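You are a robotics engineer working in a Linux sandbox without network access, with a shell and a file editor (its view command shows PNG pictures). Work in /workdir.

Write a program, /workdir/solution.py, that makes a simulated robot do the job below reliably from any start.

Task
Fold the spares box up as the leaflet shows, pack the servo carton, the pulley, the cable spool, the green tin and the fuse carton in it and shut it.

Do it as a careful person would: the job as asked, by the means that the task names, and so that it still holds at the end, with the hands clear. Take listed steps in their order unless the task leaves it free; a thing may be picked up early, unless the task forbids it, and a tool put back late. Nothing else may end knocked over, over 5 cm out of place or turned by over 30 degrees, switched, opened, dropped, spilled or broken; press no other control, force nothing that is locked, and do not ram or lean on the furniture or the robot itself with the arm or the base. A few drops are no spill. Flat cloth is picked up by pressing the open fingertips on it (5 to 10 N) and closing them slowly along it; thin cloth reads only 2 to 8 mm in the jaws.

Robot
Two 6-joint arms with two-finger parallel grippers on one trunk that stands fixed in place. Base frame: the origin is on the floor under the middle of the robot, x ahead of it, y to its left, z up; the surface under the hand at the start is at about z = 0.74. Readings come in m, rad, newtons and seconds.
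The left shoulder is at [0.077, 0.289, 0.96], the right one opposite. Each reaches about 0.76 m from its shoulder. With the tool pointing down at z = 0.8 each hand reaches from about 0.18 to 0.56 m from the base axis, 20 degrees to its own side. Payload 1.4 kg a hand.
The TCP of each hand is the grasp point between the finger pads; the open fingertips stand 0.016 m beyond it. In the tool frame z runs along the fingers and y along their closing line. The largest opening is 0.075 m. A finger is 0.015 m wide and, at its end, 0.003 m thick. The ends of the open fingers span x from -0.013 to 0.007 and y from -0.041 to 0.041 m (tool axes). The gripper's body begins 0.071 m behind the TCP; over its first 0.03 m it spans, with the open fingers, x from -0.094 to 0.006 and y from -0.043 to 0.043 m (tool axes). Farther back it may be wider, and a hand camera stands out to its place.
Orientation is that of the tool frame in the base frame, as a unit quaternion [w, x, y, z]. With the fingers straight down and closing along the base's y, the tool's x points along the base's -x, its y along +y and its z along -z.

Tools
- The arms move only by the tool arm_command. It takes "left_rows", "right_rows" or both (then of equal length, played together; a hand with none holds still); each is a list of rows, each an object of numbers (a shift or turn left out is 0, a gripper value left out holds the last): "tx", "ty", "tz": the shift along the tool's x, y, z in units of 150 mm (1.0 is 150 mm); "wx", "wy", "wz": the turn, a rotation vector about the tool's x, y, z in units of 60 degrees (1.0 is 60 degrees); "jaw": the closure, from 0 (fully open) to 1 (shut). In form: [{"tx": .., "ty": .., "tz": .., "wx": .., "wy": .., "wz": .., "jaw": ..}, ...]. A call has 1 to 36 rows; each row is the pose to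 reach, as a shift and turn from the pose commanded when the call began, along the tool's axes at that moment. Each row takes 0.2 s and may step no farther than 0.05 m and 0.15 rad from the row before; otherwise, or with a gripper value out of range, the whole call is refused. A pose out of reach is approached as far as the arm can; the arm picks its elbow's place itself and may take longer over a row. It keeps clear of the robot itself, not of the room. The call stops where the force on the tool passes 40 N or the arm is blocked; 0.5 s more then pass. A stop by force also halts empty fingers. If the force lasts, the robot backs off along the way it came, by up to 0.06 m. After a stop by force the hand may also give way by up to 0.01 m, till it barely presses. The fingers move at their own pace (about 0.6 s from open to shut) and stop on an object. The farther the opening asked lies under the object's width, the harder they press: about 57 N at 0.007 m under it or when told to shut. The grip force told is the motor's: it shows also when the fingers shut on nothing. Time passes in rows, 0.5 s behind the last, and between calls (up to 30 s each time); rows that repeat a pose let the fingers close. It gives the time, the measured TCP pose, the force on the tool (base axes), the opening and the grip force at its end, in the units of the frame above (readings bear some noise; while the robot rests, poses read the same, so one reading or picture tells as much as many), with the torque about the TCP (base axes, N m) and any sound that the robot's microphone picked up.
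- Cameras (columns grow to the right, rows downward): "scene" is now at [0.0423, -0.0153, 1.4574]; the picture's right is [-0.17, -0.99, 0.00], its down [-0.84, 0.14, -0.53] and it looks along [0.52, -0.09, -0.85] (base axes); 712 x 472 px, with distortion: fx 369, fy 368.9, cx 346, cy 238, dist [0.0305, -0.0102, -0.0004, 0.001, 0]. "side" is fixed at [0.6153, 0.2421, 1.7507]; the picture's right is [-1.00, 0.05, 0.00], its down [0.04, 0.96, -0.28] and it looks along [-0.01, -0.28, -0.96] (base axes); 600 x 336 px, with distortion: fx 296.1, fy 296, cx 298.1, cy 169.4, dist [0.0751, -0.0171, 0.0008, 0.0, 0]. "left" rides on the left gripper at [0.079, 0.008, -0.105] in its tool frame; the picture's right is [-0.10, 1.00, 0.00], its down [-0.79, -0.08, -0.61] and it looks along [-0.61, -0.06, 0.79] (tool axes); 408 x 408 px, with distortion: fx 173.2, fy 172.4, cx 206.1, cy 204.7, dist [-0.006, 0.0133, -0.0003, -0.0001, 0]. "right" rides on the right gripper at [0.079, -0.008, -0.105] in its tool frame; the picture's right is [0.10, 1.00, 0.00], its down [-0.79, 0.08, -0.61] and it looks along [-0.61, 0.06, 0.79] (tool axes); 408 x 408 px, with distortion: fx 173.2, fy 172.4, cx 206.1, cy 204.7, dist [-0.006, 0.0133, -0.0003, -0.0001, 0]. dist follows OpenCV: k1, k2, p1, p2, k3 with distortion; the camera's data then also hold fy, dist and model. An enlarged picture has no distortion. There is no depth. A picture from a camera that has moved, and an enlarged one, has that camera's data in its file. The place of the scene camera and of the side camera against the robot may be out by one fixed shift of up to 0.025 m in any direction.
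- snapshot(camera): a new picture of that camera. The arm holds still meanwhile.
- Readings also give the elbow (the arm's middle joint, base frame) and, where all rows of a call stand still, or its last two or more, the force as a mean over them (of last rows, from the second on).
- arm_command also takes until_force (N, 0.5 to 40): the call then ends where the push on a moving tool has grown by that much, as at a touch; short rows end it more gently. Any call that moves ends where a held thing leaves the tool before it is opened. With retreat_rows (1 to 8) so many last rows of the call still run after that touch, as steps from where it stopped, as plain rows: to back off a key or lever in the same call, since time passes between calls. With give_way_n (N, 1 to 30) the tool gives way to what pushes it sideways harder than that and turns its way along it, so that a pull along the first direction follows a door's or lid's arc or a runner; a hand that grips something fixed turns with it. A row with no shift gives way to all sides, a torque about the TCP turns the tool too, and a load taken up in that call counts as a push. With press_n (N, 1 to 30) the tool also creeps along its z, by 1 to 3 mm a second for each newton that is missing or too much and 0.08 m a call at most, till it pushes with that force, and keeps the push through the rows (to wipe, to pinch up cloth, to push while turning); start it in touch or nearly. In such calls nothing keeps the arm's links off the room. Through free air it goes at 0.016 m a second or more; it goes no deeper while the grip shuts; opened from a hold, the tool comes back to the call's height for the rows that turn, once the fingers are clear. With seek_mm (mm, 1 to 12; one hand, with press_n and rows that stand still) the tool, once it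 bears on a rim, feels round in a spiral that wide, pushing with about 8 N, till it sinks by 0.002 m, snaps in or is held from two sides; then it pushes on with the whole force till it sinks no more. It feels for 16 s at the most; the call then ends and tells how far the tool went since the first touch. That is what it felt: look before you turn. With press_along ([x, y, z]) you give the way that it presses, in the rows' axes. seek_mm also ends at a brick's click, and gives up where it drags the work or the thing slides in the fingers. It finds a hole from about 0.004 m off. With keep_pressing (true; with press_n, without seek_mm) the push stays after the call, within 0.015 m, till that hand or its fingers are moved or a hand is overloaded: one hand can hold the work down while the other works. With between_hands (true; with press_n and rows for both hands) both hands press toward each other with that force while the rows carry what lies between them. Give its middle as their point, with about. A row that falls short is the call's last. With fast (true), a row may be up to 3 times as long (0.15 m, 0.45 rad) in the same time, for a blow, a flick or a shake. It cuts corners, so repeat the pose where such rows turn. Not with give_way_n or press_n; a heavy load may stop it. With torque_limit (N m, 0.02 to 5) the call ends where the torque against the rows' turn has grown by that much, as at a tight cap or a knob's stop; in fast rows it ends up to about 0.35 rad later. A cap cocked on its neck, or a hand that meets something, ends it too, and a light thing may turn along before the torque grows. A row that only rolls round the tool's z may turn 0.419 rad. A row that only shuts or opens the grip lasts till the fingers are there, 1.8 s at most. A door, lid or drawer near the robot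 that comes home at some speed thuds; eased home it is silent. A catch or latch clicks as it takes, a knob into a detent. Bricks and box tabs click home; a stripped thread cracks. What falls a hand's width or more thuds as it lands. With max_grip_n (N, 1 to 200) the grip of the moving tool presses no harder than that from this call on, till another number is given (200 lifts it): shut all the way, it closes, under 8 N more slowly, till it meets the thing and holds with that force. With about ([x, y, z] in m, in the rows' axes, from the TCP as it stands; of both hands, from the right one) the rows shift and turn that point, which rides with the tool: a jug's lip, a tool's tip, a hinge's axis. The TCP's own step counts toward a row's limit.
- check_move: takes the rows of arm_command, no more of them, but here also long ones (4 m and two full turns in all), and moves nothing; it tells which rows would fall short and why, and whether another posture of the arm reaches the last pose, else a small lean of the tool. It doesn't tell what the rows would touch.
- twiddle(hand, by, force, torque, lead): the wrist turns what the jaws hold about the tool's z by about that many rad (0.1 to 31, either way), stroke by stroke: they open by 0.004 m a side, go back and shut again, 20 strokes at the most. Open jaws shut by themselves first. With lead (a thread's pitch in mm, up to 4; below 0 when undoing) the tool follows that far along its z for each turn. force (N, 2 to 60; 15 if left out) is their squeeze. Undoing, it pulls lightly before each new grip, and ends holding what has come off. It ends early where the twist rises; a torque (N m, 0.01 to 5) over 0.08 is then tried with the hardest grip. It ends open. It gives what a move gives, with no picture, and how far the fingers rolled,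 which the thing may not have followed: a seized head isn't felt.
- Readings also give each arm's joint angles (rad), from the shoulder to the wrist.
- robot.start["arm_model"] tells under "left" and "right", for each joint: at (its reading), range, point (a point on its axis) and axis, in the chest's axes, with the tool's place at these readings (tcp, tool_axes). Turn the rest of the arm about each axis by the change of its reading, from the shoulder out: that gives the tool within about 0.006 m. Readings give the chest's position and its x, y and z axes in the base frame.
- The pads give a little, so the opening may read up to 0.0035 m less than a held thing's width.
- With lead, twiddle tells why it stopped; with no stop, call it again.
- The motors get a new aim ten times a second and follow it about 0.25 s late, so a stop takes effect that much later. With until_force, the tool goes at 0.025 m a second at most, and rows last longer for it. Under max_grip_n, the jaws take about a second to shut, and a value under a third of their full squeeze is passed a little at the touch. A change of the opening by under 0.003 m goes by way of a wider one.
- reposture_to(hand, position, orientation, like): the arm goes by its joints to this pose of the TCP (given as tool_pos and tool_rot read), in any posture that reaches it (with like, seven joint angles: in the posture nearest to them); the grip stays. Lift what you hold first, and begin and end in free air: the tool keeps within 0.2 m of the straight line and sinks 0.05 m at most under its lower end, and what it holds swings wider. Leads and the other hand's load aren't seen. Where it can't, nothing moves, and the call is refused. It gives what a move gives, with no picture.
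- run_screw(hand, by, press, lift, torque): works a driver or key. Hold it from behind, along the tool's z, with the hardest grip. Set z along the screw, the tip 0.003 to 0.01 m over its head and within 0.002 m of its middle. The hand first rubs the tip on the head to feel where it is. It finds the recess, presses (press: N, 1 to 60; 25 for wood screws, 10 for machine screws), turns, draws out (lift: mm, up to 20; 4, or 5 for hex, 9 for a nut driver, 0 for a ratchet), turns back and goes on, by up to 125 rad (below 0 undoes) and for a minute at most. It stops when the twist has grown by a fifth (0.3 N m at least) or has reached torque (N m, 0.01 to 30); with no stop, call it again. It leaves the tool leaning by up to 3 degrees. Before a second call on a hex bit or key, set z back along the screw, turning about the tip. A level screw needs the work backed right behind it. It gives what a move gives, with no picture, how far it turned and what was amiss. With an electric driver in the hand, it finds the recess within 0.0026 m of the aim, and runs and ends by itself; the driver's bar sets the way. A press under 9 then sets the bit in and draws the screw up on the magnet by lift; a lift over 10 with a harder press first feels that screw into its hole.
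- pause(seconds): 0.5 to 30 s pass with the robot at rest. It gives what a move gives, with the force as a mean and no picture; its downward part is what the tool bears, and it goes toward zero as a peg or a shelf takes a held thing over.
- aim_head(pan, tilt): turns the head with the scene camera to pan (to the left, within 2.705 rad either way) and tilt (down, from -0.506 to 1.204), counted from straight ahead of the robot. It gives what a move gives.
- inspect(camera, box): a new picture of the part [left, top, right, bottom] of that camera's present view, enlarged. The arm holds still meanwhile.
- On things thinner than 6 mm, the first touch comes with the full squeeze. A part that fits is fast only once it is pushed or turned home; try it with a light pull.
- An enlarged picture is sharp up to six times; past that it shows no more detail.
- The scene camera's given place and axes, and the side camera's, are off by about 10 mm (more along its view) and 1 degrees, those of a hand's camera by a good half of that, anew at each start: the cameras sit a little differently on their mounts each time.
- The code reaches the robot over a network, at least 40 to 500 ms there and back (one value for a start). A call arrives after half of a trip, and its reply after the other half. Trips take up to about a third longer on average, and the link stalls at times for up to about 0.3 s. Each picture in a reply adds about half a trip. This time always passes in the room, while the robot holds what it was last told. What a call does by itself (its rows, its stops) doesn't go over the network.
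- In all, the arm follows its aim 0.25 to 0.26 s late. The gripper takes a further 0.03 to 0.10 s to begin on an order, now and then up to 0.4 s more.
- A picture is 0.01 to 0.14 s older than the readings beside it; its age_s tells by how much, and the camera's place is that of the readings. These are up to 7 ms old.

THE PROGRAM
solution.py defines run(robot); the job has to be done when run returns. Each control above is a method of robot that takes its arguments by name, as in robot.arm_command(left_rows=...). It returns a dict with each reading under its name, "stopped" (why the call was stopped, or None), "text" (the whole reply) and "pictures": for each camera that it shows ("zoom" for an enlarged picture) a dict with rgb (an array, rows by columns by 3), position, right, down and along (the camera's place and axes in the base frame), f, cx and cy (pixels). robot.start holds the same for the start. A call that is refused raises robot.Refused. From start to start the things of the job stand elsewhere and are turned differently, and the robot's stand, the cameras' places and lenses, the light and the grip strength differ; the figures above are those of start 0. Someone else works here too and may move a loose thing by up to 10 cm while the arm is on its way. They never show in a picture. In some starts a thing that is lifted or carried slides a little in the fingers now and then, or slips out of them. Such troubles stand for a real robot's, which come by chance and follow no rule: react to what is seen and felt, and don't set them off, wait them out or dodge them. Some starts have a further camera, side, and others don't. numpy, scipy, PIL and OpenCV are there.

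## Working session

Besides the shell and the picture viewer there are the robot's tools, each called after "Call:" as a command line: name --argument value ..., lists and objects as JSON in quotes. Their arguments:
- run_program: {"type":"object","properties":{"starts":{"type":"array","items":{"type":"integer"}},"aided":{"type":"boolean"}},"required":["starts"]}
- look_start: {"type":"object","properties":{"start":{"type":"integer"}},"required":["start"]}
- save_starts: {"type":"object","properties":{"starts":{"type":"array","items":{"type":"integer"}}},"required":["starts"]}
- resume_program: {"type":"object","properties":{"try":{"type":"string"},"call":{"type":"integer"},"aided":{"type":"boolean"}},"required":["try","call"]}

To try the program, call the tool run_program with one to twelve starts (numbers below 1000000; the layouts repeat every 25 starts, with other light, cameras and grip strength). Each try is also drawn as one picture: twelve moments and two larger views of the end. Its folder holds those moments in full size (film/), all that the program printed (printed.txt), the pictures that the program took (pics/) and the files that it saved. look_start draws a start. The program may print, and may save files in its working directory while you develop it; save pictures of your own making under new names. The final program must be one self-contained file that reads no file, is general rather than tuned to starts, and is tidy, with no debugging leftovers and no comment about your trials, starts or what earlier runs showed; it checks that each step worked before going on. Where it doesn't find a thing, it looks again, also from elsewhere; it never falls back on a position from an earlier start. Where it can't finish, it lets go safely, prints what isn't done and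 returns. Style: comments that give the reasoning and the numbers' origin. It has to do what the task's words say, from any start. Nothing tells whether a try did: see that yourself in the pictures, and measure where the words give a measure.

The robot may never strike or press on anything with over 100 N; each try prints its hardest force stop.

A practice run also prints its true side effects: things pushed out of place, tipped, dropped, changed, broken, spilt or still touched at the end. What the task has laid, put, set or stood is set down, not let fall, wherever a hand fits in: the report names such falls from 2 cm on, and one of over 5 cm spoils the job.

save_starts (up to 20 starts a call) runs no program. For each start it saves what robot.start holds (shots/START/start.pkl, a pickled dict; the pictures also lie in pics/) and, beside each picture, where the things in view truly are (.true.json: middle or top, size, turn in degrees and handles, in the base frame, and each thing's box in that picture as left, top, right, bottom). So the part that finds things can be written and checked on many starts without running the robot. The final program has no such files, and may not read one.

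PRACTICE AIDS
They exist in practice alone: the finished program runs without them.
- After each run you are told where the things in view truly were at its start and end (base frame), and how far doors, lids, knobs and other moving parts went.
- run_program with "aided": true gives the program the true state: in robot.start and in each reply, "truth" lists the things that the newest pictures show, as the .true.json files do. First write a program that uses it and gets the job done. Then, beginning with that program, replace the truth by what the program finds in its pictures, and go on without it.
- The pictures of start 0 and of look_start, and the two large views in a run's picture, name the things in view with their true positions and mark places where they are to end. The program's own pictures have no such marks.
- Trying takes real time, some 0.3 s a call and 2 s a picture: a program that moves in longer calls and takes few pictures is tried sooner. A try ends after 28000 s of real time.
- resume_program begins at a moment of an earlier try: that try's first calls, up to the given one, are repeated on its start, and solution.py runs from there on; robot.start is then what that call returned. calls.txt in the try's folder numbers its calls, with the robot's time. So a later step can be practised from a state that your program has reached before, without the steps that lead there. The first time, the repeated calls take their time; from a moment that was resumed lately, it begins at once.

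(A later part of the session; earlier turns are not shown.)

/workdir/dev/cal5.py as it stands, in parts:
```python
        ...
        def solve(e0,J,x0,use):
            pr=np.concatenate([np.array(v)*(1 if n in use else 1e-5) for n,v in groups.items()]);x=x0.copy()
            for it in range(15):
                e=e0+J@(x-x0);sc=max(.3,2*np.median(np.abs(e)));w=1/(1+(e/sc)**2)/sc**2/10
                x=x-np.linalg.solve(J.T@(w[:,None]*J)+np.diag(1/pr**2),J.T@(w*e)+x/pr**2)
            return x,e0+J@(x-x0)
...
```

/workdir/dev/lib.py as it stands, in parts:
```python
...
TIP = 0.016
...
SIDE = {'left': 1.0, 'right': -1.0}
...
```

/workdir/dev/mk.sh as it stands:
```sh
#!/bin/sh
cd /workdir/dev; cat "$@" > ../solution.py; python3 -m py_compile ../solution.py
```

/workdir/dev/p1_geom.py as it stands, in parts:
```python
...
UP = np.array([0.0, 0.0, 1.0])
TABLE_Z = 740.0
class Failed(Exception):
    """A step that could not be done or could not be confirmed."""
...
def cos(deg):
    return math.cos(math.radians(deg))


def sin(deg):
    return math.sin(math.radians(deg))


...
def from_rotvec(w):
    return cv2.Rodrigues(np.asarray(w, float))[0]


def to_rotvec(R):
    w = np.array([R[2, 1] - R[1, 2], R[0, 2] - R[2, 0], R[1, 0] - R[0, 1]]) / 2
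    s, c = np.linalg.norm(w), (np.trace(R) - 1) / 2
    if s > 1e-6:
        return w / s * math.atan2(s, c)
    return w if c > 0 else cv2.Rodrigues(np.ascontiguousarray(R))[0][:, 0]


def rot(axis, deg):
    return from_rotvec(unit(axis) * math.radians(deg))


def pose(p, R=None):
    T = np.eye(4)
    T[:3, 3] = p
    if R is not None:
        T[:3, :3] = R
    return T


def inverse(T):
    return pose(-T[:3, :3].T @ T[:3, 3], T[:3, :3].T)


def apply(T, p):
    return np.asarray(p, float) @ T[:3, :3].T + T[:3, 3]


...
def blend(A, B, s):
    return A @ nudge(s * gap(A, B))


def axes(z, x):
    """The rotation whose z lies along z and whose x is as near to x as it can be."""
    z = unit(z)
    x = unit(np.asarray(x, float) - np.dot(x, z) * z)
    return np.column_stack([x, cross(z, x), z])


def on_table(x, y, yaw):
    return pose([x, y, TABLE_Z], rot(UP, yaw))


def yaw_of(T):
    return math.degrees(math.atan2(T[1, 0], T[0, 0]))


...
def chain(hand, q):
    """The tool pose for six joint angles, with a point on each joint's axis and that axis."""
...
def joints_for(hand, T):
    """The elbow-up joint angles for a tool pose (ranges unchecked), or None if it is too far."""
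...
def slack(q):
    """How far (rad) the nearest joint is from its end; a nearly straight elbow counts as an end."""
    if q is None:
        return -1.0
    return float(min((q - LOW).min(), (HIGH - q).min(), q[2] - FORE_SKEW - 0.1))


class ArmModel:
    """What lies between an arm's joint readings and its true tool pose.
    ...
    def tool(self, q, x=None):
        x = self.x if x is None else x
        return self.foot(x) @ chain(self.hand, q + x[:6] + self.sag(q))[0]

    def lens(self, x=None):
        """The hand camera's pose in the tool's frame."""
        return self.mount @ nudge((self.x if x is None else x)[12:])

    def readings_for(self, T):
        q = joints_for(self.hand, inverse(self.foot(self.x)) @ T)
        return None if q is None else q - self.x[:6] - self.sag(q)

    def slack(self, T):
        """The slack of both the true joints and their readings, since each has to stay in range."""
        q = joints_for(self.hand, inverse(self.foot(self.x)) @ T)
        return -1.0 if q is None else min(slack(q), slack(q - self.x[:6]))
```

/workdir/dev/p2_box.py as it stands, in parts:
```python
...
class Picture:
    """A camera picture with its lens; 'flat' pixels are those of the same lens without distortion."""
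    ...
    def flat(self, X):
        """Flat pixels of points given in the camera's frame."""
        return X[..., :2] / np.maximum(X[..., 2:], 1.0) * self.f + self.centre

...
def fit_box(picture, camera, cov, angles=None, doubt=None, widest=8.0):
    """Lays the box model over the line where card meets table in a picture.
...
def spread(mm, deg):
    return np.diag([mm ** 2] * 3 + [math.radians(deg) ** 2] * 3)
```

View /workdir/dev/a.png

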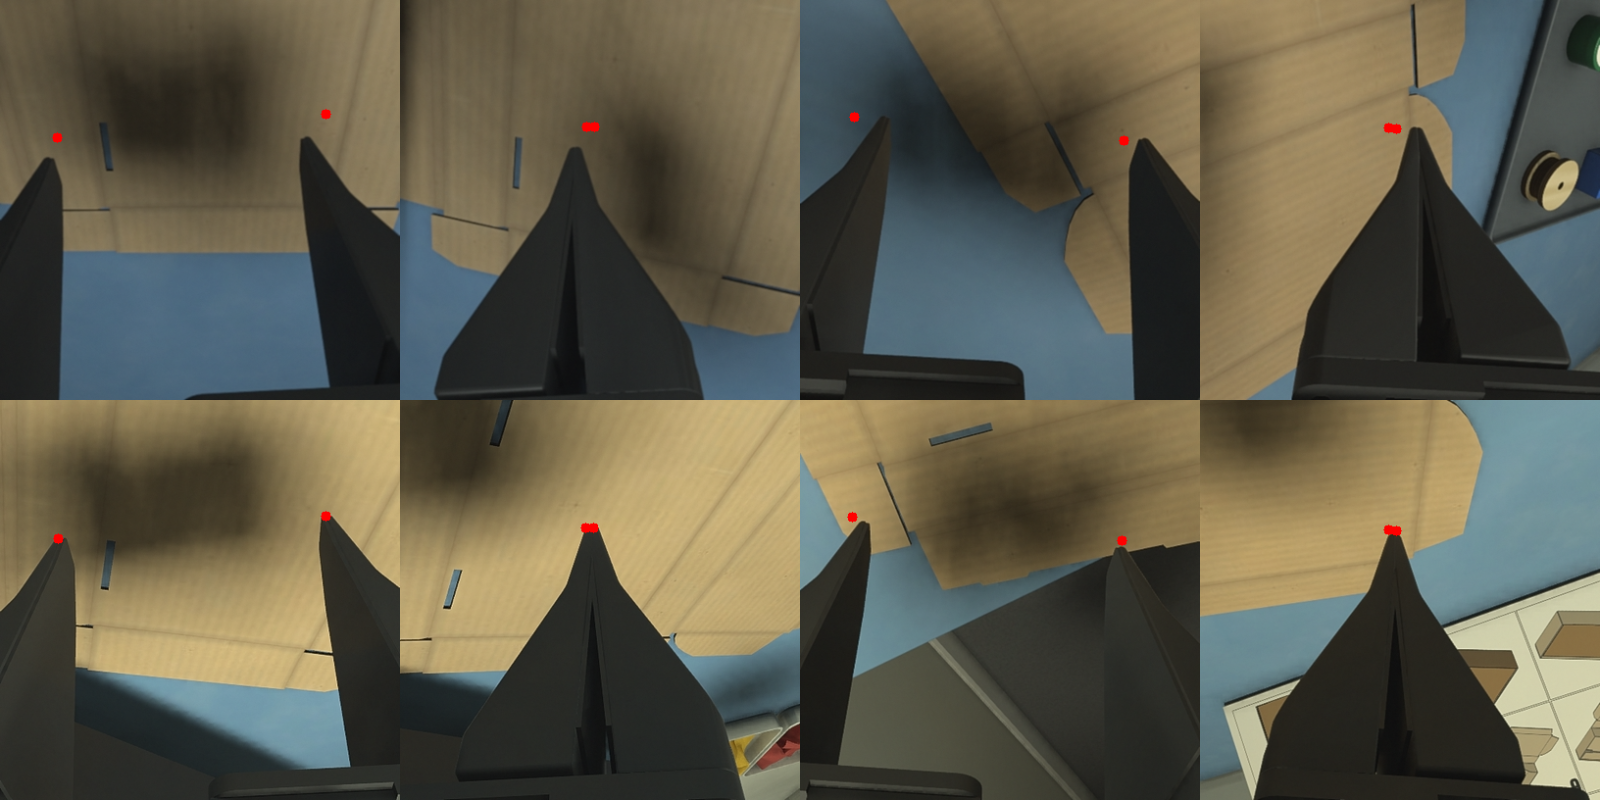

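```bash
cd /workdir/dev; cat > p3_rig.py <<'EOF'

# ---------------------------------------------------------------- moving

def from_quaternion(w, x, y, z):
    v = np.array([x, y, z]) * math.copysign(1.0, w)
    s = np.linalg.norm(v)
    return from_rotvec(v / max(s, 1e-9) * 2 * math.atan2(s, abs(w)))


def to_quaternion(R):
    w = to_rotvec(R)
    angle = np.linalg.norm(w)
    return [math.cos(angle / 2), *map(float, w / max(angle, 1e-9) * math.sin(angle / 2))]


class Arm:
    """One arm's state. 'aim' is the true pose asked for, 'sent' the pose that the controller holds
    for it, and 'trim' the joint offset between the two that makes up for friction and load."""

    def __init__(self, hand, start):
        self.hand = hand
        self.read(start)
        self.model = ArmModel(hand, inverse(self.told) @ Picture(start['pictures'][hand]).told)
        self.sent, self.trim, self.jaw = self.told, np.zeros(6), self.width

    def read(self, reply):
        h = self.hand
        self.told = pose(np.array(reply[h + '_tool_pos']) * 1000, from_quaternion(*reply[h + '_tool_rot'])) @ pose(TIP)
        q = joints_for(h, self.told)
        self.q = np.delete(reply[h + '_joint angles'], 2) if q is None else q
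        self.force = np.array(reply.get(h + '_mean force', reply[h + '_ft_force']))
        self.width = reply[h + '_grip_width'] * 1000

    @property
    def at(self):
        return self.model.tool(self.q)

    @property
    def aim(self):
        return self.model.tool(joints_for(self.hand, self.sent) - self.trim)

    def order(self, T):
        """The pose to send for a true pose."""
        q = self.model.readings_for(T)
        if q is None or min(slack(q + self.trim), self.model.slack(T)) < 0:
            raise Failed(f'the {self.hand} arm cannot reach {np.round(T[:3, 3])}')
        return chain(self.hand, q + self.trim)[0]


class Rig:
    """The robot, moved in true (calibrated) coordinates."""

    def __init__(self, robot):
        self.robot = robot
        self.arms = {hand: Arm(hand, robot.start) for hand in SIDE}
        self.reply, self.heard = robot.start, ''

    def __getitem__(self, hand):
        return self.arms[hand]

    def take(self, reply):
        self.reply = reply
        for arm in self.arms.values():
            arm.read(reply)
        return reply['stopped']

    def pause(self, seconds=0.5):
        self.take(self.robot.pause(seconds=seconds))

    def picture(self, camera):
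        return Picture(self.robot.snapshot(camera=camera)['pictures'][camera])

    def zoom(self, camera, box):
        return Picture(self.robot.inspect(camera=camera, box=[int(v) for v in box])['pictures']['zoom'])

    def play(self, paths, jaws=None, step=20.0, turn=7.0, hold=0, **options):
        """Runs the hands through their lists of poses (hand -> list, all equally long) together.

        Each leg is cut into rows of at most step mm and turn degrees. jaws gives openings in mm,
        either one for the whole call or one for each pose. Returns why it stopped, or None.
        """
        jaws = jaws or {}
        count = len(next(iter(paths.values())))
        last = {h: (self[h].aim, self[h].jaw) for h in paths}
        rows = {h: [] for h in paths}
        for i in range(count):
            legs = [gap(last[h][0], path[i]) for h, path in paths.items()]
            n = max(1, *(math.ceil(max(np.linalg.norm(d[:3]) / step, math.degrees(np.linalg.norm(d[3:])) / turn) - 1e-3)
                         for d in legs))
            for h, path in paths.items():
                (T, before), jaw = last[h], jaws.get(h, self[h].jaw)
                before, jaw = (before, jaw[i]) if np.ndim(jaw) else (jaw, jaw)
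                rows[h] += [(self[h].order(blend(T, path[i], s)), before + s * (jaw - before)) for s in np.arange(1, n + 1) / n]
                last[h] = path[i], jaw
        return self.send({h: r + r[-1:] * hold for h, r in rows.items()}, **options)

    def send(self, rows, **options):
        for i in range(0, len(next(iter(rows.values()))), 36):
            part, args = {h: r[i:i + 36] for h, r in rows.items()}, {}
            for h, r in part.items():
                tcp = pose(-TIP)
                steps = [np.r_[gap(self[h].sent @ tcp, T @ tcp) / np.repeat([150.0, math.pi / 3], 3), np.clip(1 - jaw / 75, 0, 1)]
                         for T, jaw in r]
                args[h + '_rows'] = [dict(zip(('tx', 'ty', 'tz', 'wx', 'wy', 'wz', 'jaw'), map(float, s))) for s in steps]
            stopped = self.take(self.robot.arm_command(**args, **options))
            for h, r in part.items():
                arm = self[h]
                if not stopped:
                    arm.sent, arm.jaw = r[-1]
                elif "on the row's line" in stopped:
                    line = [(arm.sent, arm.jaw)] + r
                    fine = [(blend(a, b, s), jaw) for (a, _), (b, jaw) in zip(line, line[1:]) for s in np.linspace(0, 1, 21)]
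                    arm.sent, arm.jaw = min(fine, key=lambda row: np.linalg.norm(row[0][:3, 3] - arm.told[:3, 3]))
                else:
                    arm.sent, arm.trim = arm.told, np.zeros(6)
            if stopped:
                return stopped
        return None

    def move(self, hand, path, jaw=None, **options):
        path = path if isinstance(path, list) else [path]
        return self.play({hand: path}, None if jaw is None else {hand: jaw}, **options)

    def grip(self, hand, jaw, rows=3, **options):
        return self.send({hand: [(self[hand].sent, jaw)] * rows}, **options)

    def jump(self, hand, T):
        """Goes by the joints to a pose in free air; the controller's pose is known exactly after it."""
        arm = self[hand]
        arm.trim = np.zeros(6)
        sent = arm.order(T)
        stopped = self.take(self.robot.reposture_to(hand=hand, position=[float(v) / 1000 for v in apply(sent, -TIP)],
                                                    orientation=to_quaternion(sent[:3, :3])))
        arm.sent = arm.told if stopped else sent
        return stopped

    def settle(self, hand, within=0.6, tries=4):
        """Trims the joints until a hand in free air reads where it is aimed."""
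        arm = self[hand]
        T = arm.aim
        for _ in range(tries):
            if np.linalg.norm(arm.at[:3, 3] - T[:3, 3]) <= within:
                break
            arm.trim = arm.trim + np.clip(0.8 * (arm.model.readings_for(T) - arm.q), -0.03, 0.03)
            self.send({hand: [(arm.order(T), arm.jaw)]})
EOF
cat > p4_cal.py <<'EOF'

# ---------------------------------------------------------------- calibration
# The readings may be 20 mm off, but the card is 3 mm thick. The flat blank serves as a target:
# each hand views it in several postures, and its own fingertips tie the camera to the tool.

TIP_WINDOW = [140, 140, 280, 280]
BACKLASH = math.radians(0.1)


def apexes(width):
    """The corners of the fingertips nearest the camera, in the tool's frame."""
    return np.array([[4.5, -width / 2 - 1.0, 0.0], [4.5, width / 2 + 1.0, 0.0]])


def find_apexes(zooms, lens, width):
    """The two fingertip corners in enlarged hand pictures, or None.

    The fingers are all that stays dark while the background changes from view to view.
    """
    bright = cv2.GaussianBlur(np.max([z.rgb.max(axis=2) for z in zooms], axis=0), (0, 0), 1.0)
    found = []
    for u, v in zooms[0].flat(apply(inverse(lens), apexes(width))).astype(int):
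        left, top = max(0, u - 60), max(0, v - 70)
        window = bright[top:v + 90, left:u + 60]
        level = cv2.threshold(window, 0, 255, cv2.THRESH_OTSU)[0]
        _, labels, stats, _ = cv2.connectedComponentsWithStats((window <= level).astype(np.uint8))
        rooted = [k for k in np.unique(labels[-1]) if k]
        if not rooted:
            return None
        k = max(rooted, key=lambda k: stats[k, cv2.CC_STAT_AREA])
        rows, columns = np.nonzero(labels == k)
        tip = rows < rows.min() + 4
        row, column = rows.min(), round(columns[tip].mean())
        if row < 12 or row > len(window) - 20 or np.ptp(columns[tip]) > 16:
            return None
        # The end lies where the brightness is halfway between the finger's and the background's.
        profile = window[row - 8:row + 9, column].astype(float)
        if profile[:3].mean() < 1.5 * profile[-3:].mean():
            return None
        light = np.clip((profile - profile[-3:].mean()) / (profile[:3].mean() - profile[-3:].mean()), 0, 1)
        found.append([left + columns[tip].mean(), top + row - 8.5 + light.sum()])
    return np.array(found)


def jacobian(f, x, steps):
    y = f(x)
    return y, np.column_stack([(f(x + d) - y) / d.sum() for d in np.diag(steps)])


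def camera_play(model, q):
    """The covariance of the hand camera's pose, in its own axes, that the joints' backlash leaves."""
    here = model.tool(q) @ model.lens()
    J = jacobian(lambda v: gap(here, model.tool(v) @ model.lens()), q, [1e-4] * 6)[1]
    return J @ J.T * BACKLASH ** 2 + spread(0.15, 0.03)


def solve_calibration(models, views, tips, box):
    """Fits both arms' models and the blank's place (x, y, yaw) to all views; returns that place.

    views holds (hand, joint readings, Fit); tips maps a hand to (zoom, pixels, opening).
    """
    hands = list(models)
    spreads = np.r_[np.tile(ArmModel.SPREAD, len(hands)), 60.0, 60.0, 20.0]
    centre = np.r_[np.zeros(len(spreads) - 3), box]
    z = np.r_[np.concatenate([models[h].x for h in hands]), box]
    steps = np.r_[ArmModel.SPREAD, 1.0, 1.0, 1.0] * 1e-3
    misfit = []
    for round_ in range(6):
        H, g, misfit = np.diag(spreads ** -2), (z - centre) / spreads ** 2, []
        for k, hand in enumerate(hands):
            model, own = models[hand], np.r_[18 * k:18 * k + 18, len(z) - 3:len(z)]
            terms = [(lambda v, q=q, fit=fit: gap(fit.camera, inverse(on_table(*v[18:])) @ model.tool(q, v[:18]) @ model.lens(v[:18])),
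                      fit.cov[:6, :6] + camera_play(model, q)) for h, q, fit in views if h == hand]
            if hand in tips:
                zoom, pixels, width = tips[hand]
                terms.append((lambda v: (zoom.flat(apply(inverse(model.lens(v[:18])), apexes(width))) - pixels).ravel(),
                              np.eye(4) * 0.6 ** 2))
            for f, cov in terms:
                e, J = jacobian(f, z[own], steps)
                W = np.linalg.inv(cov)
                misfit.append(math.sqrt(e @ W @ e / len(e)))
                if round_ >= 2:
                    W = W / (1 + (misfit[-1] / 2.5) ** 2)
                H[np.ix_(own, own)] += J.T @ W @ J
                g[own] += J.T @ W @ e
        z = z - np.linalg.solve(H, g)
        for k, hand in enumerate(hands):
            models[hand].x = z[18 * k:18 * k + 18]
    return z[-3:], float(np.median(misfit))
EOF
cat > t3.py <<'EOF'
for f in('p1_geom','p2_box','p3_rig','p4_cal'):exec(open(f+'.py').read())
import pickle,time
np.set_printoptions(precision=2,suppress=True,linewidth=200)
rng=np.random.default_rng(0)
for run in ('008_start17','008_start7'):
    B,st,data=pickle.load(open(f'/workdir/runs/{run}/data.pkl','rb'));B=B.copy();B[:3,3]*=1000
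    arms={h:Arm(h,st) for h in SIDE};V=[];tips={}
    for h,r,s in data:
        if h in SIDE:
            a=arms[h];a.read(r);p=Picture(s['pictures'][h])
            f=fit_box(p,inverse(B)@p.told,spread(15,4),widest=20)
            if f.share>.75 and f.count>300:V.append((h,a.q,f))
        elif 'zoom' in h and r[h[:-4]+'_grip_width']>.07:
            h=h[:-4];z=Picture(s['pictures']['zoom']);px=find_apexes([z],arms[h].model.mount,75);print(h,px if px is None else px.ravel())
            if px is not None: tips[h]=(z,px,75.)
    for n in (26,5,7,7,10):
        M={h:ArmModel(h,arms[h].model.mount) for h in SIDE}
        pick=[i for h in SIDE for i in rng.permutation([i for i,v in enumerate(V) if v[0]==h])[:n]]
        t=time.time();b,mis=solve_calibration(M,[V[i] for i in pick],tips,[B[0,3],B[1,3],yaw_of(B)])
        if n==26: ref=M;print(b,B[:2,3],yaw_of(B),[np.r_[np.degrees(M[h].x[:6]),M[h].x[12:15],np.degrees(M[h].x[15:])] for h in SIDE])
        E=np.array([apply(inverse(on_table(*b))@M[h].tool(q),[0,0,0])-(f.camera@inverse(ref[h].lens()))[:3,3] for h,q,f in V])
        print(n,'%.1fs'%(time.time()-t),'mis %.2f'%mis,'rms',np.sqrt((E**2).mean(0)),'max',np.abs(E).max(0))
EOF
python3 t3.py
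```

```text
left [ 49.15 160.13 312.21 139.14]
right None
[295.69 102.33 -84.19] [297. 107.] -83.0 [array([ 1.12,  0.24, -0.76, -1.19, -1.67, -2.89,  3.37, -4.2 , -6.87, -0.18,  0.39, -0.55]), array([-2.06,  0.69, -0.67,  2.85, -1.34,  4.34, -6.48,  4.59, -8.46,  0.43, -0.08,  0.29])]
26 3.7s mis 0.91 rms [0.98 0.8  0.58] max [2.19 2.17 1.65]
5 0.8s mis 0.57 rms [1.62 1.52 2.19] max [3.89 4.54 3.75]
7 0.9s mis 0.91 rms [1.06 1.05 1.56] max [2.48 2.14 3.14]
7 0.9s mis 0.83 rms [1.02 0.95 1.42] max [2.29 2.45 3.27]
10 1.7s mis 0.81 rms [1.01 0.9  1.48] max [2.24 2.05 2.84]
left None
right None
[ 325.34 -130.   -154.35] [ 327. -118.] -152.0 [array([ 2.29, -0.42, -0.82, -3.36, -0.63,  4.12, -2.25,  0.2 , -4.38, -0.76,  0.08, -0.1 ]), array([-1.9 ,  0.34, -0.19,  1.87,  1.32, -0.  ,  0.59, -0.68, -9.64, -1.07, -0.39, -0.31])]
26 3.6s mis 0.81 rms [1.12 0.76 0.39] max [3.56 2.02 1.39]
5 0.9s mis 0.74 rms [1.13 0.78 1.13] max [3.01 2.13 2.35]
7 1.2s mis 0.78 rms [1.22 0.87 0.71] max [3.79 2.39 2.34]
7 1.2s mis 0.84 rms [1.14 0.8  1.21] max [3.26 2.49 2.59]
10 1.6s mis 0.72 rms [1.14 0.8  0.6 ] max [3.82 2.2  1.46]
```

```bash
cd /workdir/dev; cat > t4.py <<'EOF'
for f in('p1_geom','p2_box','p3_rig','p4_cal'):exec(open(f+'.py').read())
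import pickle,time
ims=[]
for run in ('008_start17','008_start7'):
    B,st,data=pickle.load(open(f'/workdir/runs/{run}/data.pkl','rb'))
    arms={h:Arm(h,st) for h in SIDE}
    for h,r,s in data:
        if 'zoom' in h and r[h[:-4]+'_grip_width']>.07:
            h=h[:-4];z=Picture(s['pictures']['zoom'])
            bright = cv2.GaussianBlur(z.rgb.max(axis=2), (0, 0), 1.0)
            for u, v in z.flat(apply(inverse(arms[h].model.mount), apexes(75))).astype(int):
                left, top = max(0, u - 60), max(0, v - 70)
                window = bright[top:v + 90, left:u + 60]
                level = cv2.threshold(window, 0, 255, cv2.THRESH_OTSU)[0];print(level,np.percentile(window,[2,10,50,90]))
                ims.append(np.vstack([cv2.resize(window,(180,240)),cv2.resize(((window>level)*255).astype('u1'),(180,240))]))
cv2.imwrite('a.png',np.hstack(ims))
EOF
python3 t4.py
```

```text
75.0 [ 28.  36.  93. 121.]
76.0 [ 30.  33. 116. 138.]
64.0 [33. 36. 76. 93.]
78.0 [ 27.  28.  96. 136.]
95.0 [ 46.  52.  95. 144.]
113.0 [ 44.  48. 152. 189.]
100.0 [ 31.  46. 149. 182.]
80.0 [ 32.  35.  71. 134.]
```

View /workdir/dev/a.png

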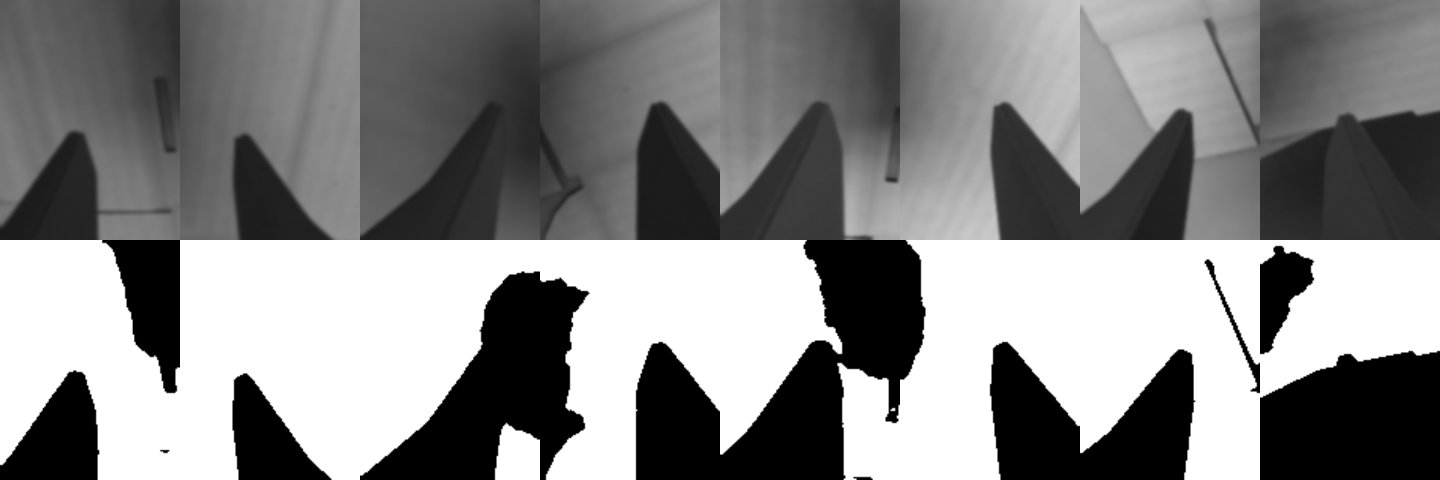

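```bash
cd /workdir/dev; python3 - <<'EOF'
s=open('p3_rig.py').read()
s=s.replace('''    def grip(self, hand''','''    def swing(self, goals, jaws=None, floor=None, **options):
        """Takes hands (hand -> pose) through free air by their joints, no lower than 'floor'."""
        paths = {}
        for hand, T in goals.items():
            start = self[hand].aim
            self[hand].trim = np.zeros(6)
            paths[hand] = joint_path(hand, start, T, floor)
        return self.play(paths, jaws, step=40.0, turn=8.0, **options)

    def grip(self, hand''')
s=s.replace('''class Arm:''','''def joint_path(hand, A, B, floor=None, legs=8):
    """Poses from A to B with the joints moving evenly, raised where the tips would sink under 'floor'."""
    a, b = joints_for(hand, A), joints_for(hand, B)
    if a is None or b is None:
        return [blend(A, B, s) for s in np.arange(1, legs + 1) / legs]
    path = [chain(hand, a + s * (b - a))[0] for s in np.arange(1, legs + 1) / legs]
    for T in path[:-1]:
        T[2, 3] = max(T[2, 3], min(A[2, 3], B[2, 3]) if floor is None else floor)
    return path


class Arm:''')
open('p3_rig.py','w').write(s)
EOF
cat >> p4_cal.py <<'EOF'


def survey_poses(hand, box, count):
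    """Poses over the blank that differ most in their joints, in an order that is short to drive."""
    rng, found = np.random.default_rng(0), []
    for _ in range(4000):
        z = rot([*rng.normal(size=2), 0], 42 * math.sqrt(rng.uniform())) @ -UP
        T = pose(apply(box, rng.uniform([-120, -110, 75], [120, 150, 130])), axes(z, [*rng.normal(size=2), 0]))
        camera, sight = apply(T, [77, 0, -121]), T[:3, :3] @ [-0.61, 0, 0.79]
        q = joints_for(hand, T)
        # The camera has to look down on the blank, and from clear of the robot's own trunk.
        if slack(q) > 0.15 and sight[2] < -0.65 and min(T[0, 3], camera[0]) > 250:
            spot = apply(inverse(box), camera + sight * (TABLE_Z - camera[2]) / sight[2])
            if abs(spot[0]) < 120 and -130 < spot[1] < 200:
                found.append((q * [2, 2, 1.5, 1, 1, 0.5], T))
    if len(found) < count:
        raise Failed(f'the {hand} hand cannot get a view of the blank')
    Q = np.array([q for q, _ in found])
    chosen = [int(np.linalg.norm(Q - Q.mean(0), axis=1).argmin())]
    while len(chosen) < count:
        chosen.append(int(np.linalg.norm(Q[:, None] - Q[chosen], axis=2).min(1).argmax()))
    order = min(itertools.permutations(chosen), key=lambda o: np.abs(np.diff(Q[list(o)] / [2, 2, 1.5, 1, 1, 0.5], axis=0)).max(1).sum())
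    return [found[i][1] for i in order]


def parked(hand):
    """Beside the work, out of the scene camera's view of it and of the other hand's way."""
    return pose([250, 280 if hand == 'left' else -400, 960], axes(-UP, [-1, 0, 0]))


def calibrate(rig, box, count=7):
    """Fits both arms' models; returns the blank's pose as the calibrated arms see it."""
    views, tips = [], {}
    for hand, arm in rig.arms.items():
        zooms = []
        for T in survey_poses(hand, box, count):
            if rig.swing({hand: T}, {hand: 75}, hold=1):
                raise Failed('a hand met something over the blank')
            picture = rig.picture(hand)
            fit = fit_box(picture, inverse(box) @ arm.at @ arm.model.lens(), spread(15, 4), widest=20)
            log(hand, fit.count, round(fit.share, 2))
            if fit.share > 0.7 and fit.count > 250:
                views.append((hand, arm.q, fit))
            if hand not in tips:
                zooms.append(rig.zoom(hand, TIP_WINDOW))
                pixels = find_apexes(zooms, arm.model.mount, 75) if len(zooms) > 2 else None
                if pixels is not None:
                    tips[hand] = zooms[0], pixels, 75
        rig.swing({hand: parked(hand)})
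        if hand not in tips or sum(v[0] == hand for v in views) < count - 3:
            raise Failed(f'the {hand} camera gave too few clear views of the blank')
    place, misfit = solve_calibration({h: a.model for h, a in rig.arms.items()}, views, tips, [*box[:2, 3], yaw_of(box)])
    log('cal', place, misfit, *[np.r_[np.degrees(a.model.x[:6]), a.model.x[12:15], np.degrees(a.model.x[15:])] for a in rig.arms.values()])
    if misfit > 3:
        raise Failed('the views of the blank do not agree')
    return on_table(*place)
EOF
cat > d0.py <<'EOF'

# ---- debugging helpers (not part of the final program)
import pickle,os,glob
np.set_printoptions(precision=1,suppress=True,linewidth=220)
def log(*a):
    with open('log.txt','a') as f: print(*a,file=f)
def truth_of(r): return {t['name'].replace('spares box ',''):t for t in r.get('truth',[])}
def true_box(r):
    b=truth_of(r)['spares box']
    return on_table(b['centre'][0]*1000,b['centre'][1]*1000,b['yaw'])
def angles_of(r):
    T=truth_of(r)
    s=' '.join(f"{''.join(w[0] for w in n.split())}={t['now']:.0f}" for n,t in T.items() if 'now' in t and abs(t['now'])>.5)
    if 'spares box' in T:
        b=T['spares box'];s+=f" box{np.array(b['centre'])*1000} y{b['yaw']:.0f} t{b['tilt']}"
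    return s
CALLS=[0]
class Counted:
    def __init__(s,robot): s.r=robot;s.start=robot.start;s.Refused=robot.Refused
    def __getattr__(s,n):
        def f(**k):
            CALLS[0]+=1;r=getattr(s.r,n)(**k)
            for l in r['text'].split('\n'):
                if any(w in l for w in('sound','click','heard','thud','short','reach')): log('   !!',CALLS[0],l[:200])
            return r
        return f
def say(tag,g,B,*hs):
    I=inverse(B)
    log(f"[{CALLS[0]}] {tag} t={g.reply.get('time_s')}",*[f"{h[0]} at{apply(I,g[h].at[:3,3])} aim{apply(I,g[h].aim[:3,3])} F{B[:3,:3].T@g[h].force} w{g[h].width:.1f}" for h in hs],angles_of(g.reply),(g.reply['stopped'] or '')[:60])
def P(B,tip,z,x): return B@pose(tip,axes(z,x))
CAMS={}
def look(g,cam,p,size):
    if cam not in CAMS: CAMS[cam]=g.picture(cam)
    c=CAMS[cam];X=apply(inverse(c.told),p);u,v=c.pixels(X);k=size/2/X[2]*c.f[0];W,H=c.size;a=k*W/H
    r=g.robot.inspect(camera=cam,box=[int(max(0,u-a)),int(max(0,v-k)),int(min(W,u+a)),int(min(H,v+k))])
    if 'truth' in r: g.reply=dict(g.reply,truth=r['truth'])
def save(name,g,**more):
    pickle.dump((g.arms,CALLS[0],more),open(f'{name}.pkl','wb'));log('saved',name,'after call',CALLS[0])
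def load(robot,run,name):
    g=Rig.__new__(Rig);g.robot=Counted(robot);g.reply=robot.start
    g.arms,CALLS[0],more=pickle.load(open(glob.glob(f'/workdir/runs/{run:03d}_*')[0]+f'/{name}.pkl','rb'))
    return g,more
EOF
python3 - <<'EOF'
s=open('/workdir/dev/d0.py').read()
s=s.replace("pickle.dump((g.arms,CALLS[0],more)","pickle.dump(({h:(dict(a.__dict__,model=None),a.model.mount,a.model.x) for h,a in g.arms.items()},CALLS[0],more)")
s=s.replace("""    g.arms,CALLS[0],more=""","""    A,CALLS[0],more=""").replace("""    return g,more""","""    g.arms={}
    for h,(d,m,x) in A.items():
        a=g.arms[h]=Arm.__new__(Arm);a.__dict__.update(d);a.model=ArmModel(h,m);a.model.x=x
    return g,more""")
open('/workdir/dev/d0.py','w').write(s)
EOF
cat > e1.py <<'EOF'
def run(robot):
    g=Rig(Counted(robot));B=true_box(robot.start)
    g.swing({h:parked(h) for h in SIDE})
    g.take(g.robot.aim_head(pan=math.atan2(B[1,3],B[0,3]),tilt=1.15))
    B=calibrate(g,B)
    g.pause()
    save('cal',g,B=B)
    # touch tests
    for h in SIDE:
        for p in ([0,0],[80*SIDE[h],-40]):
            g.swing({h:P(B,[*p,25],-UP,[0,1,0])},{h:0});say('over',g,B,h);g.settle(h);say('settled',g,B,h)
            g.move(h,P(B,[*p,-12],-UP,[0,1,0]),until_force=3);say('touch',g,B,h)
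            g.move(h,P(B,[*p,60],-UP,[0,1,0]))
        g.swing({h:parked(h)})
EOF
./mk.sh p1_geom.py p2_box.py p3_rig.py p4_cal.py d0.py e1.py
cat > t5.py <<'EOF'
exec(open('../solution.py').read())
import time
for B in (on_table(343,111,-84),on_table(351,-124,-125)):
  for h in SIDE:
    t=time.time();S=survey_poses(h,B,7);print(time.time()-t);prev=parked(h)
    for T in S+[parked(h)]:
        print(h,T[:3,3],np.degrees(joints_for(h,T)),min(slack(joints_for(h,X)) for X in joint_path(h,prev,T)));prev=T
EOF
python3 t5.py
```

```text
1.2672960758209229
left [327.5 145.8 855.5] [  7.2  -6.7 160.1  -7.2  64.1 105.6] 0.21562028334482775
left [493.2 117.1 839.5] [13.7 56.5 52.2 78.5 80.6 94.5] 0.16543746276244975
left [353.7 203.6 827. ] [ -6.9  25.  121.   32.4  48.6  17.9] 0.2660741766697847
left [335.8 142.4 825.7] [31.7 30.6 98.9 54.7 91.3 -8.7] 0.5813642664192804
left [433.3   9.  829.3] [ 55.5  62.4  55.7  77.9 125.6 -98.9] 0.17717600218900387
left [302.4  15.9 817.5] [ 70.2  25.3 122.7  22.4 120.2 -91.9] 0.2981656115157074
left [283.8 218.9 868.6] [  52.2  -20.4  156.6   30.7  119.  -106.1] 0.2063629994181695
left [250. 280. 960.] [  4.8  -7.7 112.7  75.   90.    4.8] 0.2268817309970792
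0.9388389587402344
right [285.7 157.3 857.8] [ 76.9  33.3 102.9  12.9 114.1 -97.4] 0.3584207037110343
right [364.5  -3.5 857.2] [ 50.7  10.6 134.6  -4.2  90.7 -96.4] 0.3606436471330092
right [417.4  41.3 819.6] [ 53.2  46.2  77.   38.8 107.6 -37.3] 0.505214622570854
right [311.7 124.8 815.4] [ 63.7  69.1  30.7  78.4  91.8 -42.9] 0.1672699988548101
right [476.5 123.5 821.1] [31.4 72.9 37.6 52.  53.9 83.6] 0.11508525947456524
right [308.9  89.8 840.4] [43.5 46.  75.8 59.2 67.8 93.4] 0.3995779599135044
right [385.6  61.3 816.7] [ 38.4  30.1 121.   -7.4  77.7 109. ] 0.1564149082542996
right [ 250. -400.  960.] [-23.   -3.4 108.9  74.6  90.  -23. ] 0.2344205438872098
0.6884560585021973
left [401.3 -76.1 841.7] [  55.4   28.3  118.4   -7.5   97.5 -108. ] 0.1733038461137404
left [515.7 -97.5 817.6] [ 45.5  63.7  45.   51.2  90.2 -99.4] 0.19222141492341138
left [ 274.  -165.3  824.7] [ 81.1  70.2  39.6  77.4 123.8 -88.5] 0.18435366298839417
left [344.1 -22.7 853. ] [ 55.6  42.3  72.9  59.5 100.3 -25.9] 0.22358603961425505
left [315.7   2.2 855.6] [ 28.1  20.5 124.4  13.5  54.5  77.5] 0.552043026621057
left [ 338.1 -139.1  830. ] [41.7 47.4 86.1 28.4 54.4 96.9] 0.3675151977065789
left [382.  -93.3 844.8] [ 33.4  65.9  46.8  77.7  50.3 100.6] 0.18043247544294871
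left [250. 280. 960.] [  4.8  -7.7 112.7  75.   90.    4.8] 0.18623863238721494
0.7493739128112793
right [ 260.7 -147.9  859.4] [ 60.3 -22.2 157.5  20.6 107.6 -91.6] 0.30474881600582115
right [317.8  15.2 857.6] [  71.2   26.8  111.9   34.1  125.6 -104.7] 0.2318891887707648
right [328.7 -38.7 826.4] [ 61.2  58.   65.6  78.1 123.1 -14.9] 0.17206354116229305
right [ 365.1 -143.8  819.7] [26.2 31.7 97.4 50.5 86.2 -8.1] 0.2324530814308703
right [ 384.9 -278.8  827.1] [-20.3  27.2 117.6  33.3  50.8  29.6] 0.6755778877803642
right [ 262.1 -196.3  855.6] [-15.5 -12.8 163.2  22.9  48.5 104.4] 0.2051299889475553
right [359.3 -39.9 824.1] [ 33.9  11.9 140.6  -6.3  88.4 106.4] 0.20119558136395477
right [ 250. -400.  960.] [-23.   -3.4 108.9  74.6  90.  -23. ] 0.2344205438872098
```

```bash
cd /workdir/dev; sed -i 's/if slack(q) > 0.15 and sight/if slack(q) > 0.15 and q[2] < 2.45 and sight/' p4_cal.py; ./mk.sh p1_geom.py p2_box.py p3_rig.py p4_cal.py d0.py e1.py
```

```text
(no output)
```

Call:
run_program --starts '[16]' --aided true

```text
start 16: the program crashed; ended at 72 s after 39 calls; force stops 0; side effects: none; picture: runs/009_start16/film.png
truly, at the start (base frame, m): spares box middle [0.343, 0.111, 0.741], turned -84.0 degrees; servo carton middle [0.406, 0.399, 0.757], turned 139.0 degrees; spares box inside top [0.345, 0.112, 0.743], turned -84.0 degrees; pulley middle [0.334, 0.469, 0.756], turned 139.0 degrees; cable spool middle [0.473, 0.474, 0.756], turned 139.0 degrees; green tin middle [0.412, 0.559, 0.756], turned 139.0 degrees; fuse carton middle [0.526, 0.551, 0.755], turned 139.0 degrees; spares box right front ear middle [0.257, -0.033, 0.741], turned to -0.0 degrees (shut 90.0, open 0.0); spares box front wall middle [0.244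, 0.1, 0.741], turned to -0.0 degrees (shut 90.0, open 0.0); spares box wall top middle [0.219, 0.098, 0.741], turned to -0.0 degrees (shut 90.0, open 0.0); spares box inner wall middle [0.193, 0.095, 0.741], turned to -0.0 degrees (shut 90.0, open 0.0); spares box right side middle [0.358, -0.022, 0.741], turned to 0.0 degrees (shut 90.0, open 0.0); spares tray middle [0.432, 0.503, 0.746], turned 139.0 degrees; spares box left side middle [0.328, 0.245, 0.741], turned to 0.0 degrees (shut 90.0, open 0.0); spares box right back ear middle [0.456, -0.011, 0.741], turned to 0.0 degrees (shut 90.0, open 0.0); spares box back wall middle [0.442, 0.122, 0.741], turned to -0.0 degrees (shut 90.0, open 0.0)
truly, at the end (base frame, m): spares box middle [0.343, 0.111, 0.741], turned -84.0 degrees; servo carton middle [0.406, 0.399, 0.757], turned 139.0 degrees; spares box inside top [0.345, 0.112, 0.743], turned -84.0 degrees; pulley middle [0.334, 0.469, 0.756], turned 139.0 degrees; cable spool middle [0.473, 0.474, 0.756], turned 139.0 degrees; green tin middle [0.412, 0.559, 0.756], turned 139.0 degrees; fuse carton middle [0.526, 0.551, 0.755], turned 139.0 degrees; spares box left front ear middle [0.227, 0.233, 0.741], turned to -0.0 degrees (shut 90.0, open 0.0); spares box left side middle [0.328, 0.245, 0.741], turned to 0.0 degrees (shut 90.0, open 0.0); spares box left back ear middle [0.426, 0.255, 0.741], turned to 0.0 degrees (shut 90.0, open 0.0); spares box front wall middle [0.244, 0.1, 0.741], turned to -0.0 degrees (shut 90.0, open 0.0); spares box wall top middle [0.219, 0.098, 0.741], turned to -0.0 degrees (shut 90.0, open 0.0); spares box inner wall middle [0.193, 0.095, 0.741], turned to -0.0 degrees (shut 90.0, open 0.0); spares box back wall middle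 [0.442, 0.122, 0.741], turned to -0.0 degrees (shut 90.0, open 0.0); spares box left lid wing middle [0.524, 0.256, 0.741], turned to 0.0 degrees (shut 90.0, open 0.0); spares tray middle [0.432, 0.503, 0.746], turned 139.0 degrees
truly, parts that move: spares box right front ear turns from 90 (shut) to 0 (open) degrees: -0 at the start, -0 to -0 on the way, -0 at the end; spares box front wall turns from 90 (shut) to 0 (open) degrees: -0 at the start, -0 to -0 on the way, -0 at the end; spares box wall top turns from 90 (shut) to 0 (open) degrees: -0 at the start, -0 to -0 on the way, -0 at the end; spares box inner wall turns from 90 (shut) to 0 (open) degrees: -0 at the start, -0 to -0 on the way, -0 at the end; spares box right side turns from 90 (shut) to 0 (open) degrees: 0 at the start, 0 to 0 on the way, 0 at the end; spares box left side turns from 90 (shut) to 0 (open) degrees: 0 at the start, 0 to 0 on the way, 0 at the end; spares box right back ear turns from 90 (shut) to 0 (open) degrees: 0 at the start, 0 to 0 on the way, 0 at the end; spares box back wall turns from 90 (shut) to 0 (open) degrees: -0 at the start, -0 to -0 on the way, -0 at the end
Traceback (most recent call last):
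  File "solution.py", line 837, in run
    g.swing({h:P(B,[*p,25],-UP,[0,1,0])},{h:0});say('over',g,B,h);g.settle(h);say('settled',g,B,h)
    ~~~~~~~^^^^^^^^^^^^^^^^^^^^^^^^^^^^^^^^^^^^
  File "solution.py", line 613, in swing
    return self.play(paths, jaws, step=40.0, turn=8.0, **options)
           ~~~~~~~~~^^^^^^^^^^^^^^^^^^^^^^^^^^^^^^^^^^^^^^^^^^^^^
  File "solution.py", line 575, in play
    rows[h] += [(self[h].order(blend(T, path[i], s)), before + s * (jaw - before)) for s in np.arange(1, n + 1) / n]
                 ~~~~~~~~~~~~~^^^^^^^^^^^^^^^^^^^^^^
  File "solution.py", line 528, in order
    raise Failed(f'the {self.hand} arm cannot reach {np.round(T[:3, 3])}')
<run_path>.Failed: the left arm cannot reach [343. 136. 782.]
```

```bash
cd /workdir; cat $(ls -d runs/* | tail -1)/log.txt
```

```text
left 710 0.94
left 593 0.93
   !! 9 left hand out of reach, approached as far as the arm can: row 12 (row 12: the arm would meet the robot's body; short by 0.007 m and 0.052 rad)
left 317 0.98
left 811 0.92
left 319 0.98
left 633 0.98
left 803 0.99
   !! 21 right hand out of reach, approached as far as the arm can: row 24 (row 24: the arm would meet the robot's body; short by 0.005 m and 0.017 rad)
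right 370 0.89
right 737 0.94
right 832 0.99
   !! 30 right hand out of reach, approached as far as the arm can: row 5 (row 5: the arm would meet the other arm; short by 0.008 m and 0.035 rad)
right 500 0.99
right 635 0.98
right 812 0.99
right 491 0.99
cal [336.8 112.3 -83.4] 0.9697437594989123 [-0.2 -0.   1.  -0.  -0.6  1.  -0.6  1.6 16.6 -0.   0.2  0.3] [ 0.3  0.  -1.   1.7  0.   1.4  0.6 -3.5  1.4 -0.5  0.2  0.6]
saved cal after call 39
```

```bash
cd /workdir/dev; cat > e2.py <<'EOF'
def tilted(lean,deg): return -UP*cos(deg)-np.array([*lean,0])*sin(deg)
def run(robot):
    g,m=load(robot,9,'cal');B=m['B']
    for h in SIDE:
        g.jump(h,parked(h))
    for h in ('right','left'):
        p=[-40*SIDE[h]+(0 if h=='right' else 20),0]
        g.swing({h:P(B,[*p,25],-UP,[0,-1,0])},{h:0 if h=='right' else 60});say('over',g,B,h);g.settle(h);say('settled',g,B,h)
        g.move(h,P(B,[*p,-12],-UP,[0,-1,0]),until_force=3);say('touch',g,B,h)
        if h=='right':
            g.move(h,P(B,[*p,70],-UP,[0,-1,0]))
            g.swing({h:P(B,[200,0,60],tilted([1,0],30),[0,-1,0])})
    g.move('left',P(B,[-20,0,-14],-UP,[0,-1,0]));say('press',g,B,'left')
    h='right';z=tilted([1,0],30)
    g.move(h,P(B,[168,0,10],z,[0,-1,0]));g.settle(h);say('over',g,B,h)
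    g.move(h,P(B,[168,0,-10],z,[0,-1,0]),until_force=2);say('table',g,B,h)
    z0=apply(inverse(B),g[h].at[:3,3])[2]
    look(g,'side',apply(B,[140,0,10]),160)
    for x in (160,156,152,148):
        g.move(h,P(B,[x,0,z0-1],z,[0,-1,0]),step=4);say('in',g,B,h,'left')
    look(g,'side',apply(B,[140,0,10]),160)
    for k in range(1,9):
        a=k*7.5;r=37
        g.move(h,P(B,[111.5+r*cos(a),0,z0+r*sin(a)],z,[0,-1,0]),step=3);say(f'arc{a}',g,B,h)
        if k in(2,4,8):look(g,'side',apply(B,[140,0,10]),160)
    save('a',g,B=B)
EOF
./mk.sh p1_geom.py p2_box.py p3_rig.py p4_cal.py d0.py e2.py
```

```text
(no output)
```

Call:
resume_program --try "009_start16" --call 39 --aided true

```text
start 16: the program ran to its end; ended at 113 s after 41 calls; force stops 0; side effects: none; picture: runs/010_start16/film.png
truly, at the start (base frame, m): spares box middle [0.343, 0.111, 0.741], turned -84.0 degrees; servo carton middle [0.406, 0.399, 0.757], turned 139.0 degrees; spares box inside top [0.345, 0.112, 0.743], turned -84.0 degrees; pulley middle [0.334, 0.469, 0.756], turned 139.0 degrees; cable spool middle [0.473, 0.474, 0.756], turned 139.0 degrees; green tin middle [0.412, 0.559, 0.756], turned 139.0 degrees; fuse carton middle [0.526, 0.551, 0.755], turned 139.0 degrees; spares box right front ear middle [0.257, -0.033, 0.741], turned to -0.0 degrees (shut 90.0, open 0.0); spares box front wall middle [0.244, 0.1, 0.741], turned to -0.0 degrees (shut 90.0, open 0.0); spares box wall top middle [0.219, 0.098, 0.741], turned to -0.0 degrees (shut 90.0, open 0.0); spares box inner wall middle [0.193, 0.095, 0.741], turned to -0.0 degrees (shut 90.0, open 0.0); spares box right side middle [0.358, -0.022, 0.741], turned to 0.0 degrees (shut 90.0, open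 0.0); spares tray middle [0.432, 0.503, 0.746], turned 139.0 degrees; spares box left side middle [0.328, 0.245, 0.741], turned to 0.0 degrees (shut 90.0, open 0.0); spares box right back ear middle [0.456, -0.011, 0.741], turned to 0.0 degrees (shut 90.0, open 0.0); spares box back wall middle [0.442, 0.122, 0.741], turned to -0.0 degrees (shut 90.0, open 0.0)
truly, at the end (base frame, m): spares box middle [0.343, 0.111, 0.741], turned -84.0 degrees; servo carton middle [0.406, 0.399, 0.757], turned 139.0 degrees; spares box inside top [0.345, 0.112, 0.743], turned -84.0 degrees; pulley middle [0.334, 0.469, 0.756], turned 139.0 degrees; cable spool middle [0.473, 0.474, 0.756], turned 139.0 degrees; green tin middle [0.412, 0.559, 0.756], turned 139.0 degrees; fuse carton middle [0.526, 0.551, 0.755], turned 139.0 degrees; spares box right side middle [0.358, -0.022, 0.742], turned to 0.0 degrees (shut 90.0, open 0.0); spares box back wall middle [0.442, 0.122, 0.742], turned to 0.0 degrees (shut 90.0, open 0.0); spares box front wall middle [0.244, 0.1, 0.742], turned to 0.0 degrees (shut 90.0, open 0.0); spares box right back ear middle [0.456, -0.011, 0.742], turned to 0.0 degrees (shut 90.0, open 0.0); spares box right front ear middle [0.257, -0.033, 0.742], turned to -0.0 degrees (shut 90.0, open 0.0); spares box left side middle [0.328, 0.245, 0.742], turned to 0.0 degrees (shut 90.0, open 0.0); spares box wall top middle [0.219, 0.098, 0.742], turned to -0.0 degrees (shut 90.0, open 0.0); spares box left back ear middle [0.426, 0.255, 0.742], turned to 0.0 degrees (shut 90.0, open 0.0); spares box inner wall middle [0.193, 0.095, 0.742], turned to -0.0 degrees (shut 90.0, open 0.0)
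truly, parts that move: spares box right front ear turns from 90 (shut) to 0 (open) degrees: -0 at the start, -0 to -0 on the way, -0 at the end; spares box front wall turns from 90 (shut) to 0 (open) degrees: -0 at the start, -0 to -0 on the way, 0 at the end; spares box wall top turns from 90 (shut) to 0 (open) degrees: -0 at the start, -0 to -0 on the way, -0 at the end; spares box inner wall turns from 90 (shut) to 0 (open) degrees: -0 at the start, -0 to -0 on the way, -0 at the end; spares box right side turns from 90 (shut) to 0 (open) degrees: 0 at the start, 0 to 0 on the way, 0 at the end; spares box left side turns from 90 (shut) to 0 (open) degrees: 0 at the start, 0 to 0 on the way, 0 at the end; spares box right back ear turns from 90 (shut) to 0 (open) degrees: 0 at the start, 0 to 0 on the way, 0 at the end; spares box back wall turns from 90 (shut) to 0 (open) degrees: -0 at the start, -0 to -0 on the way, 0 at the end
```

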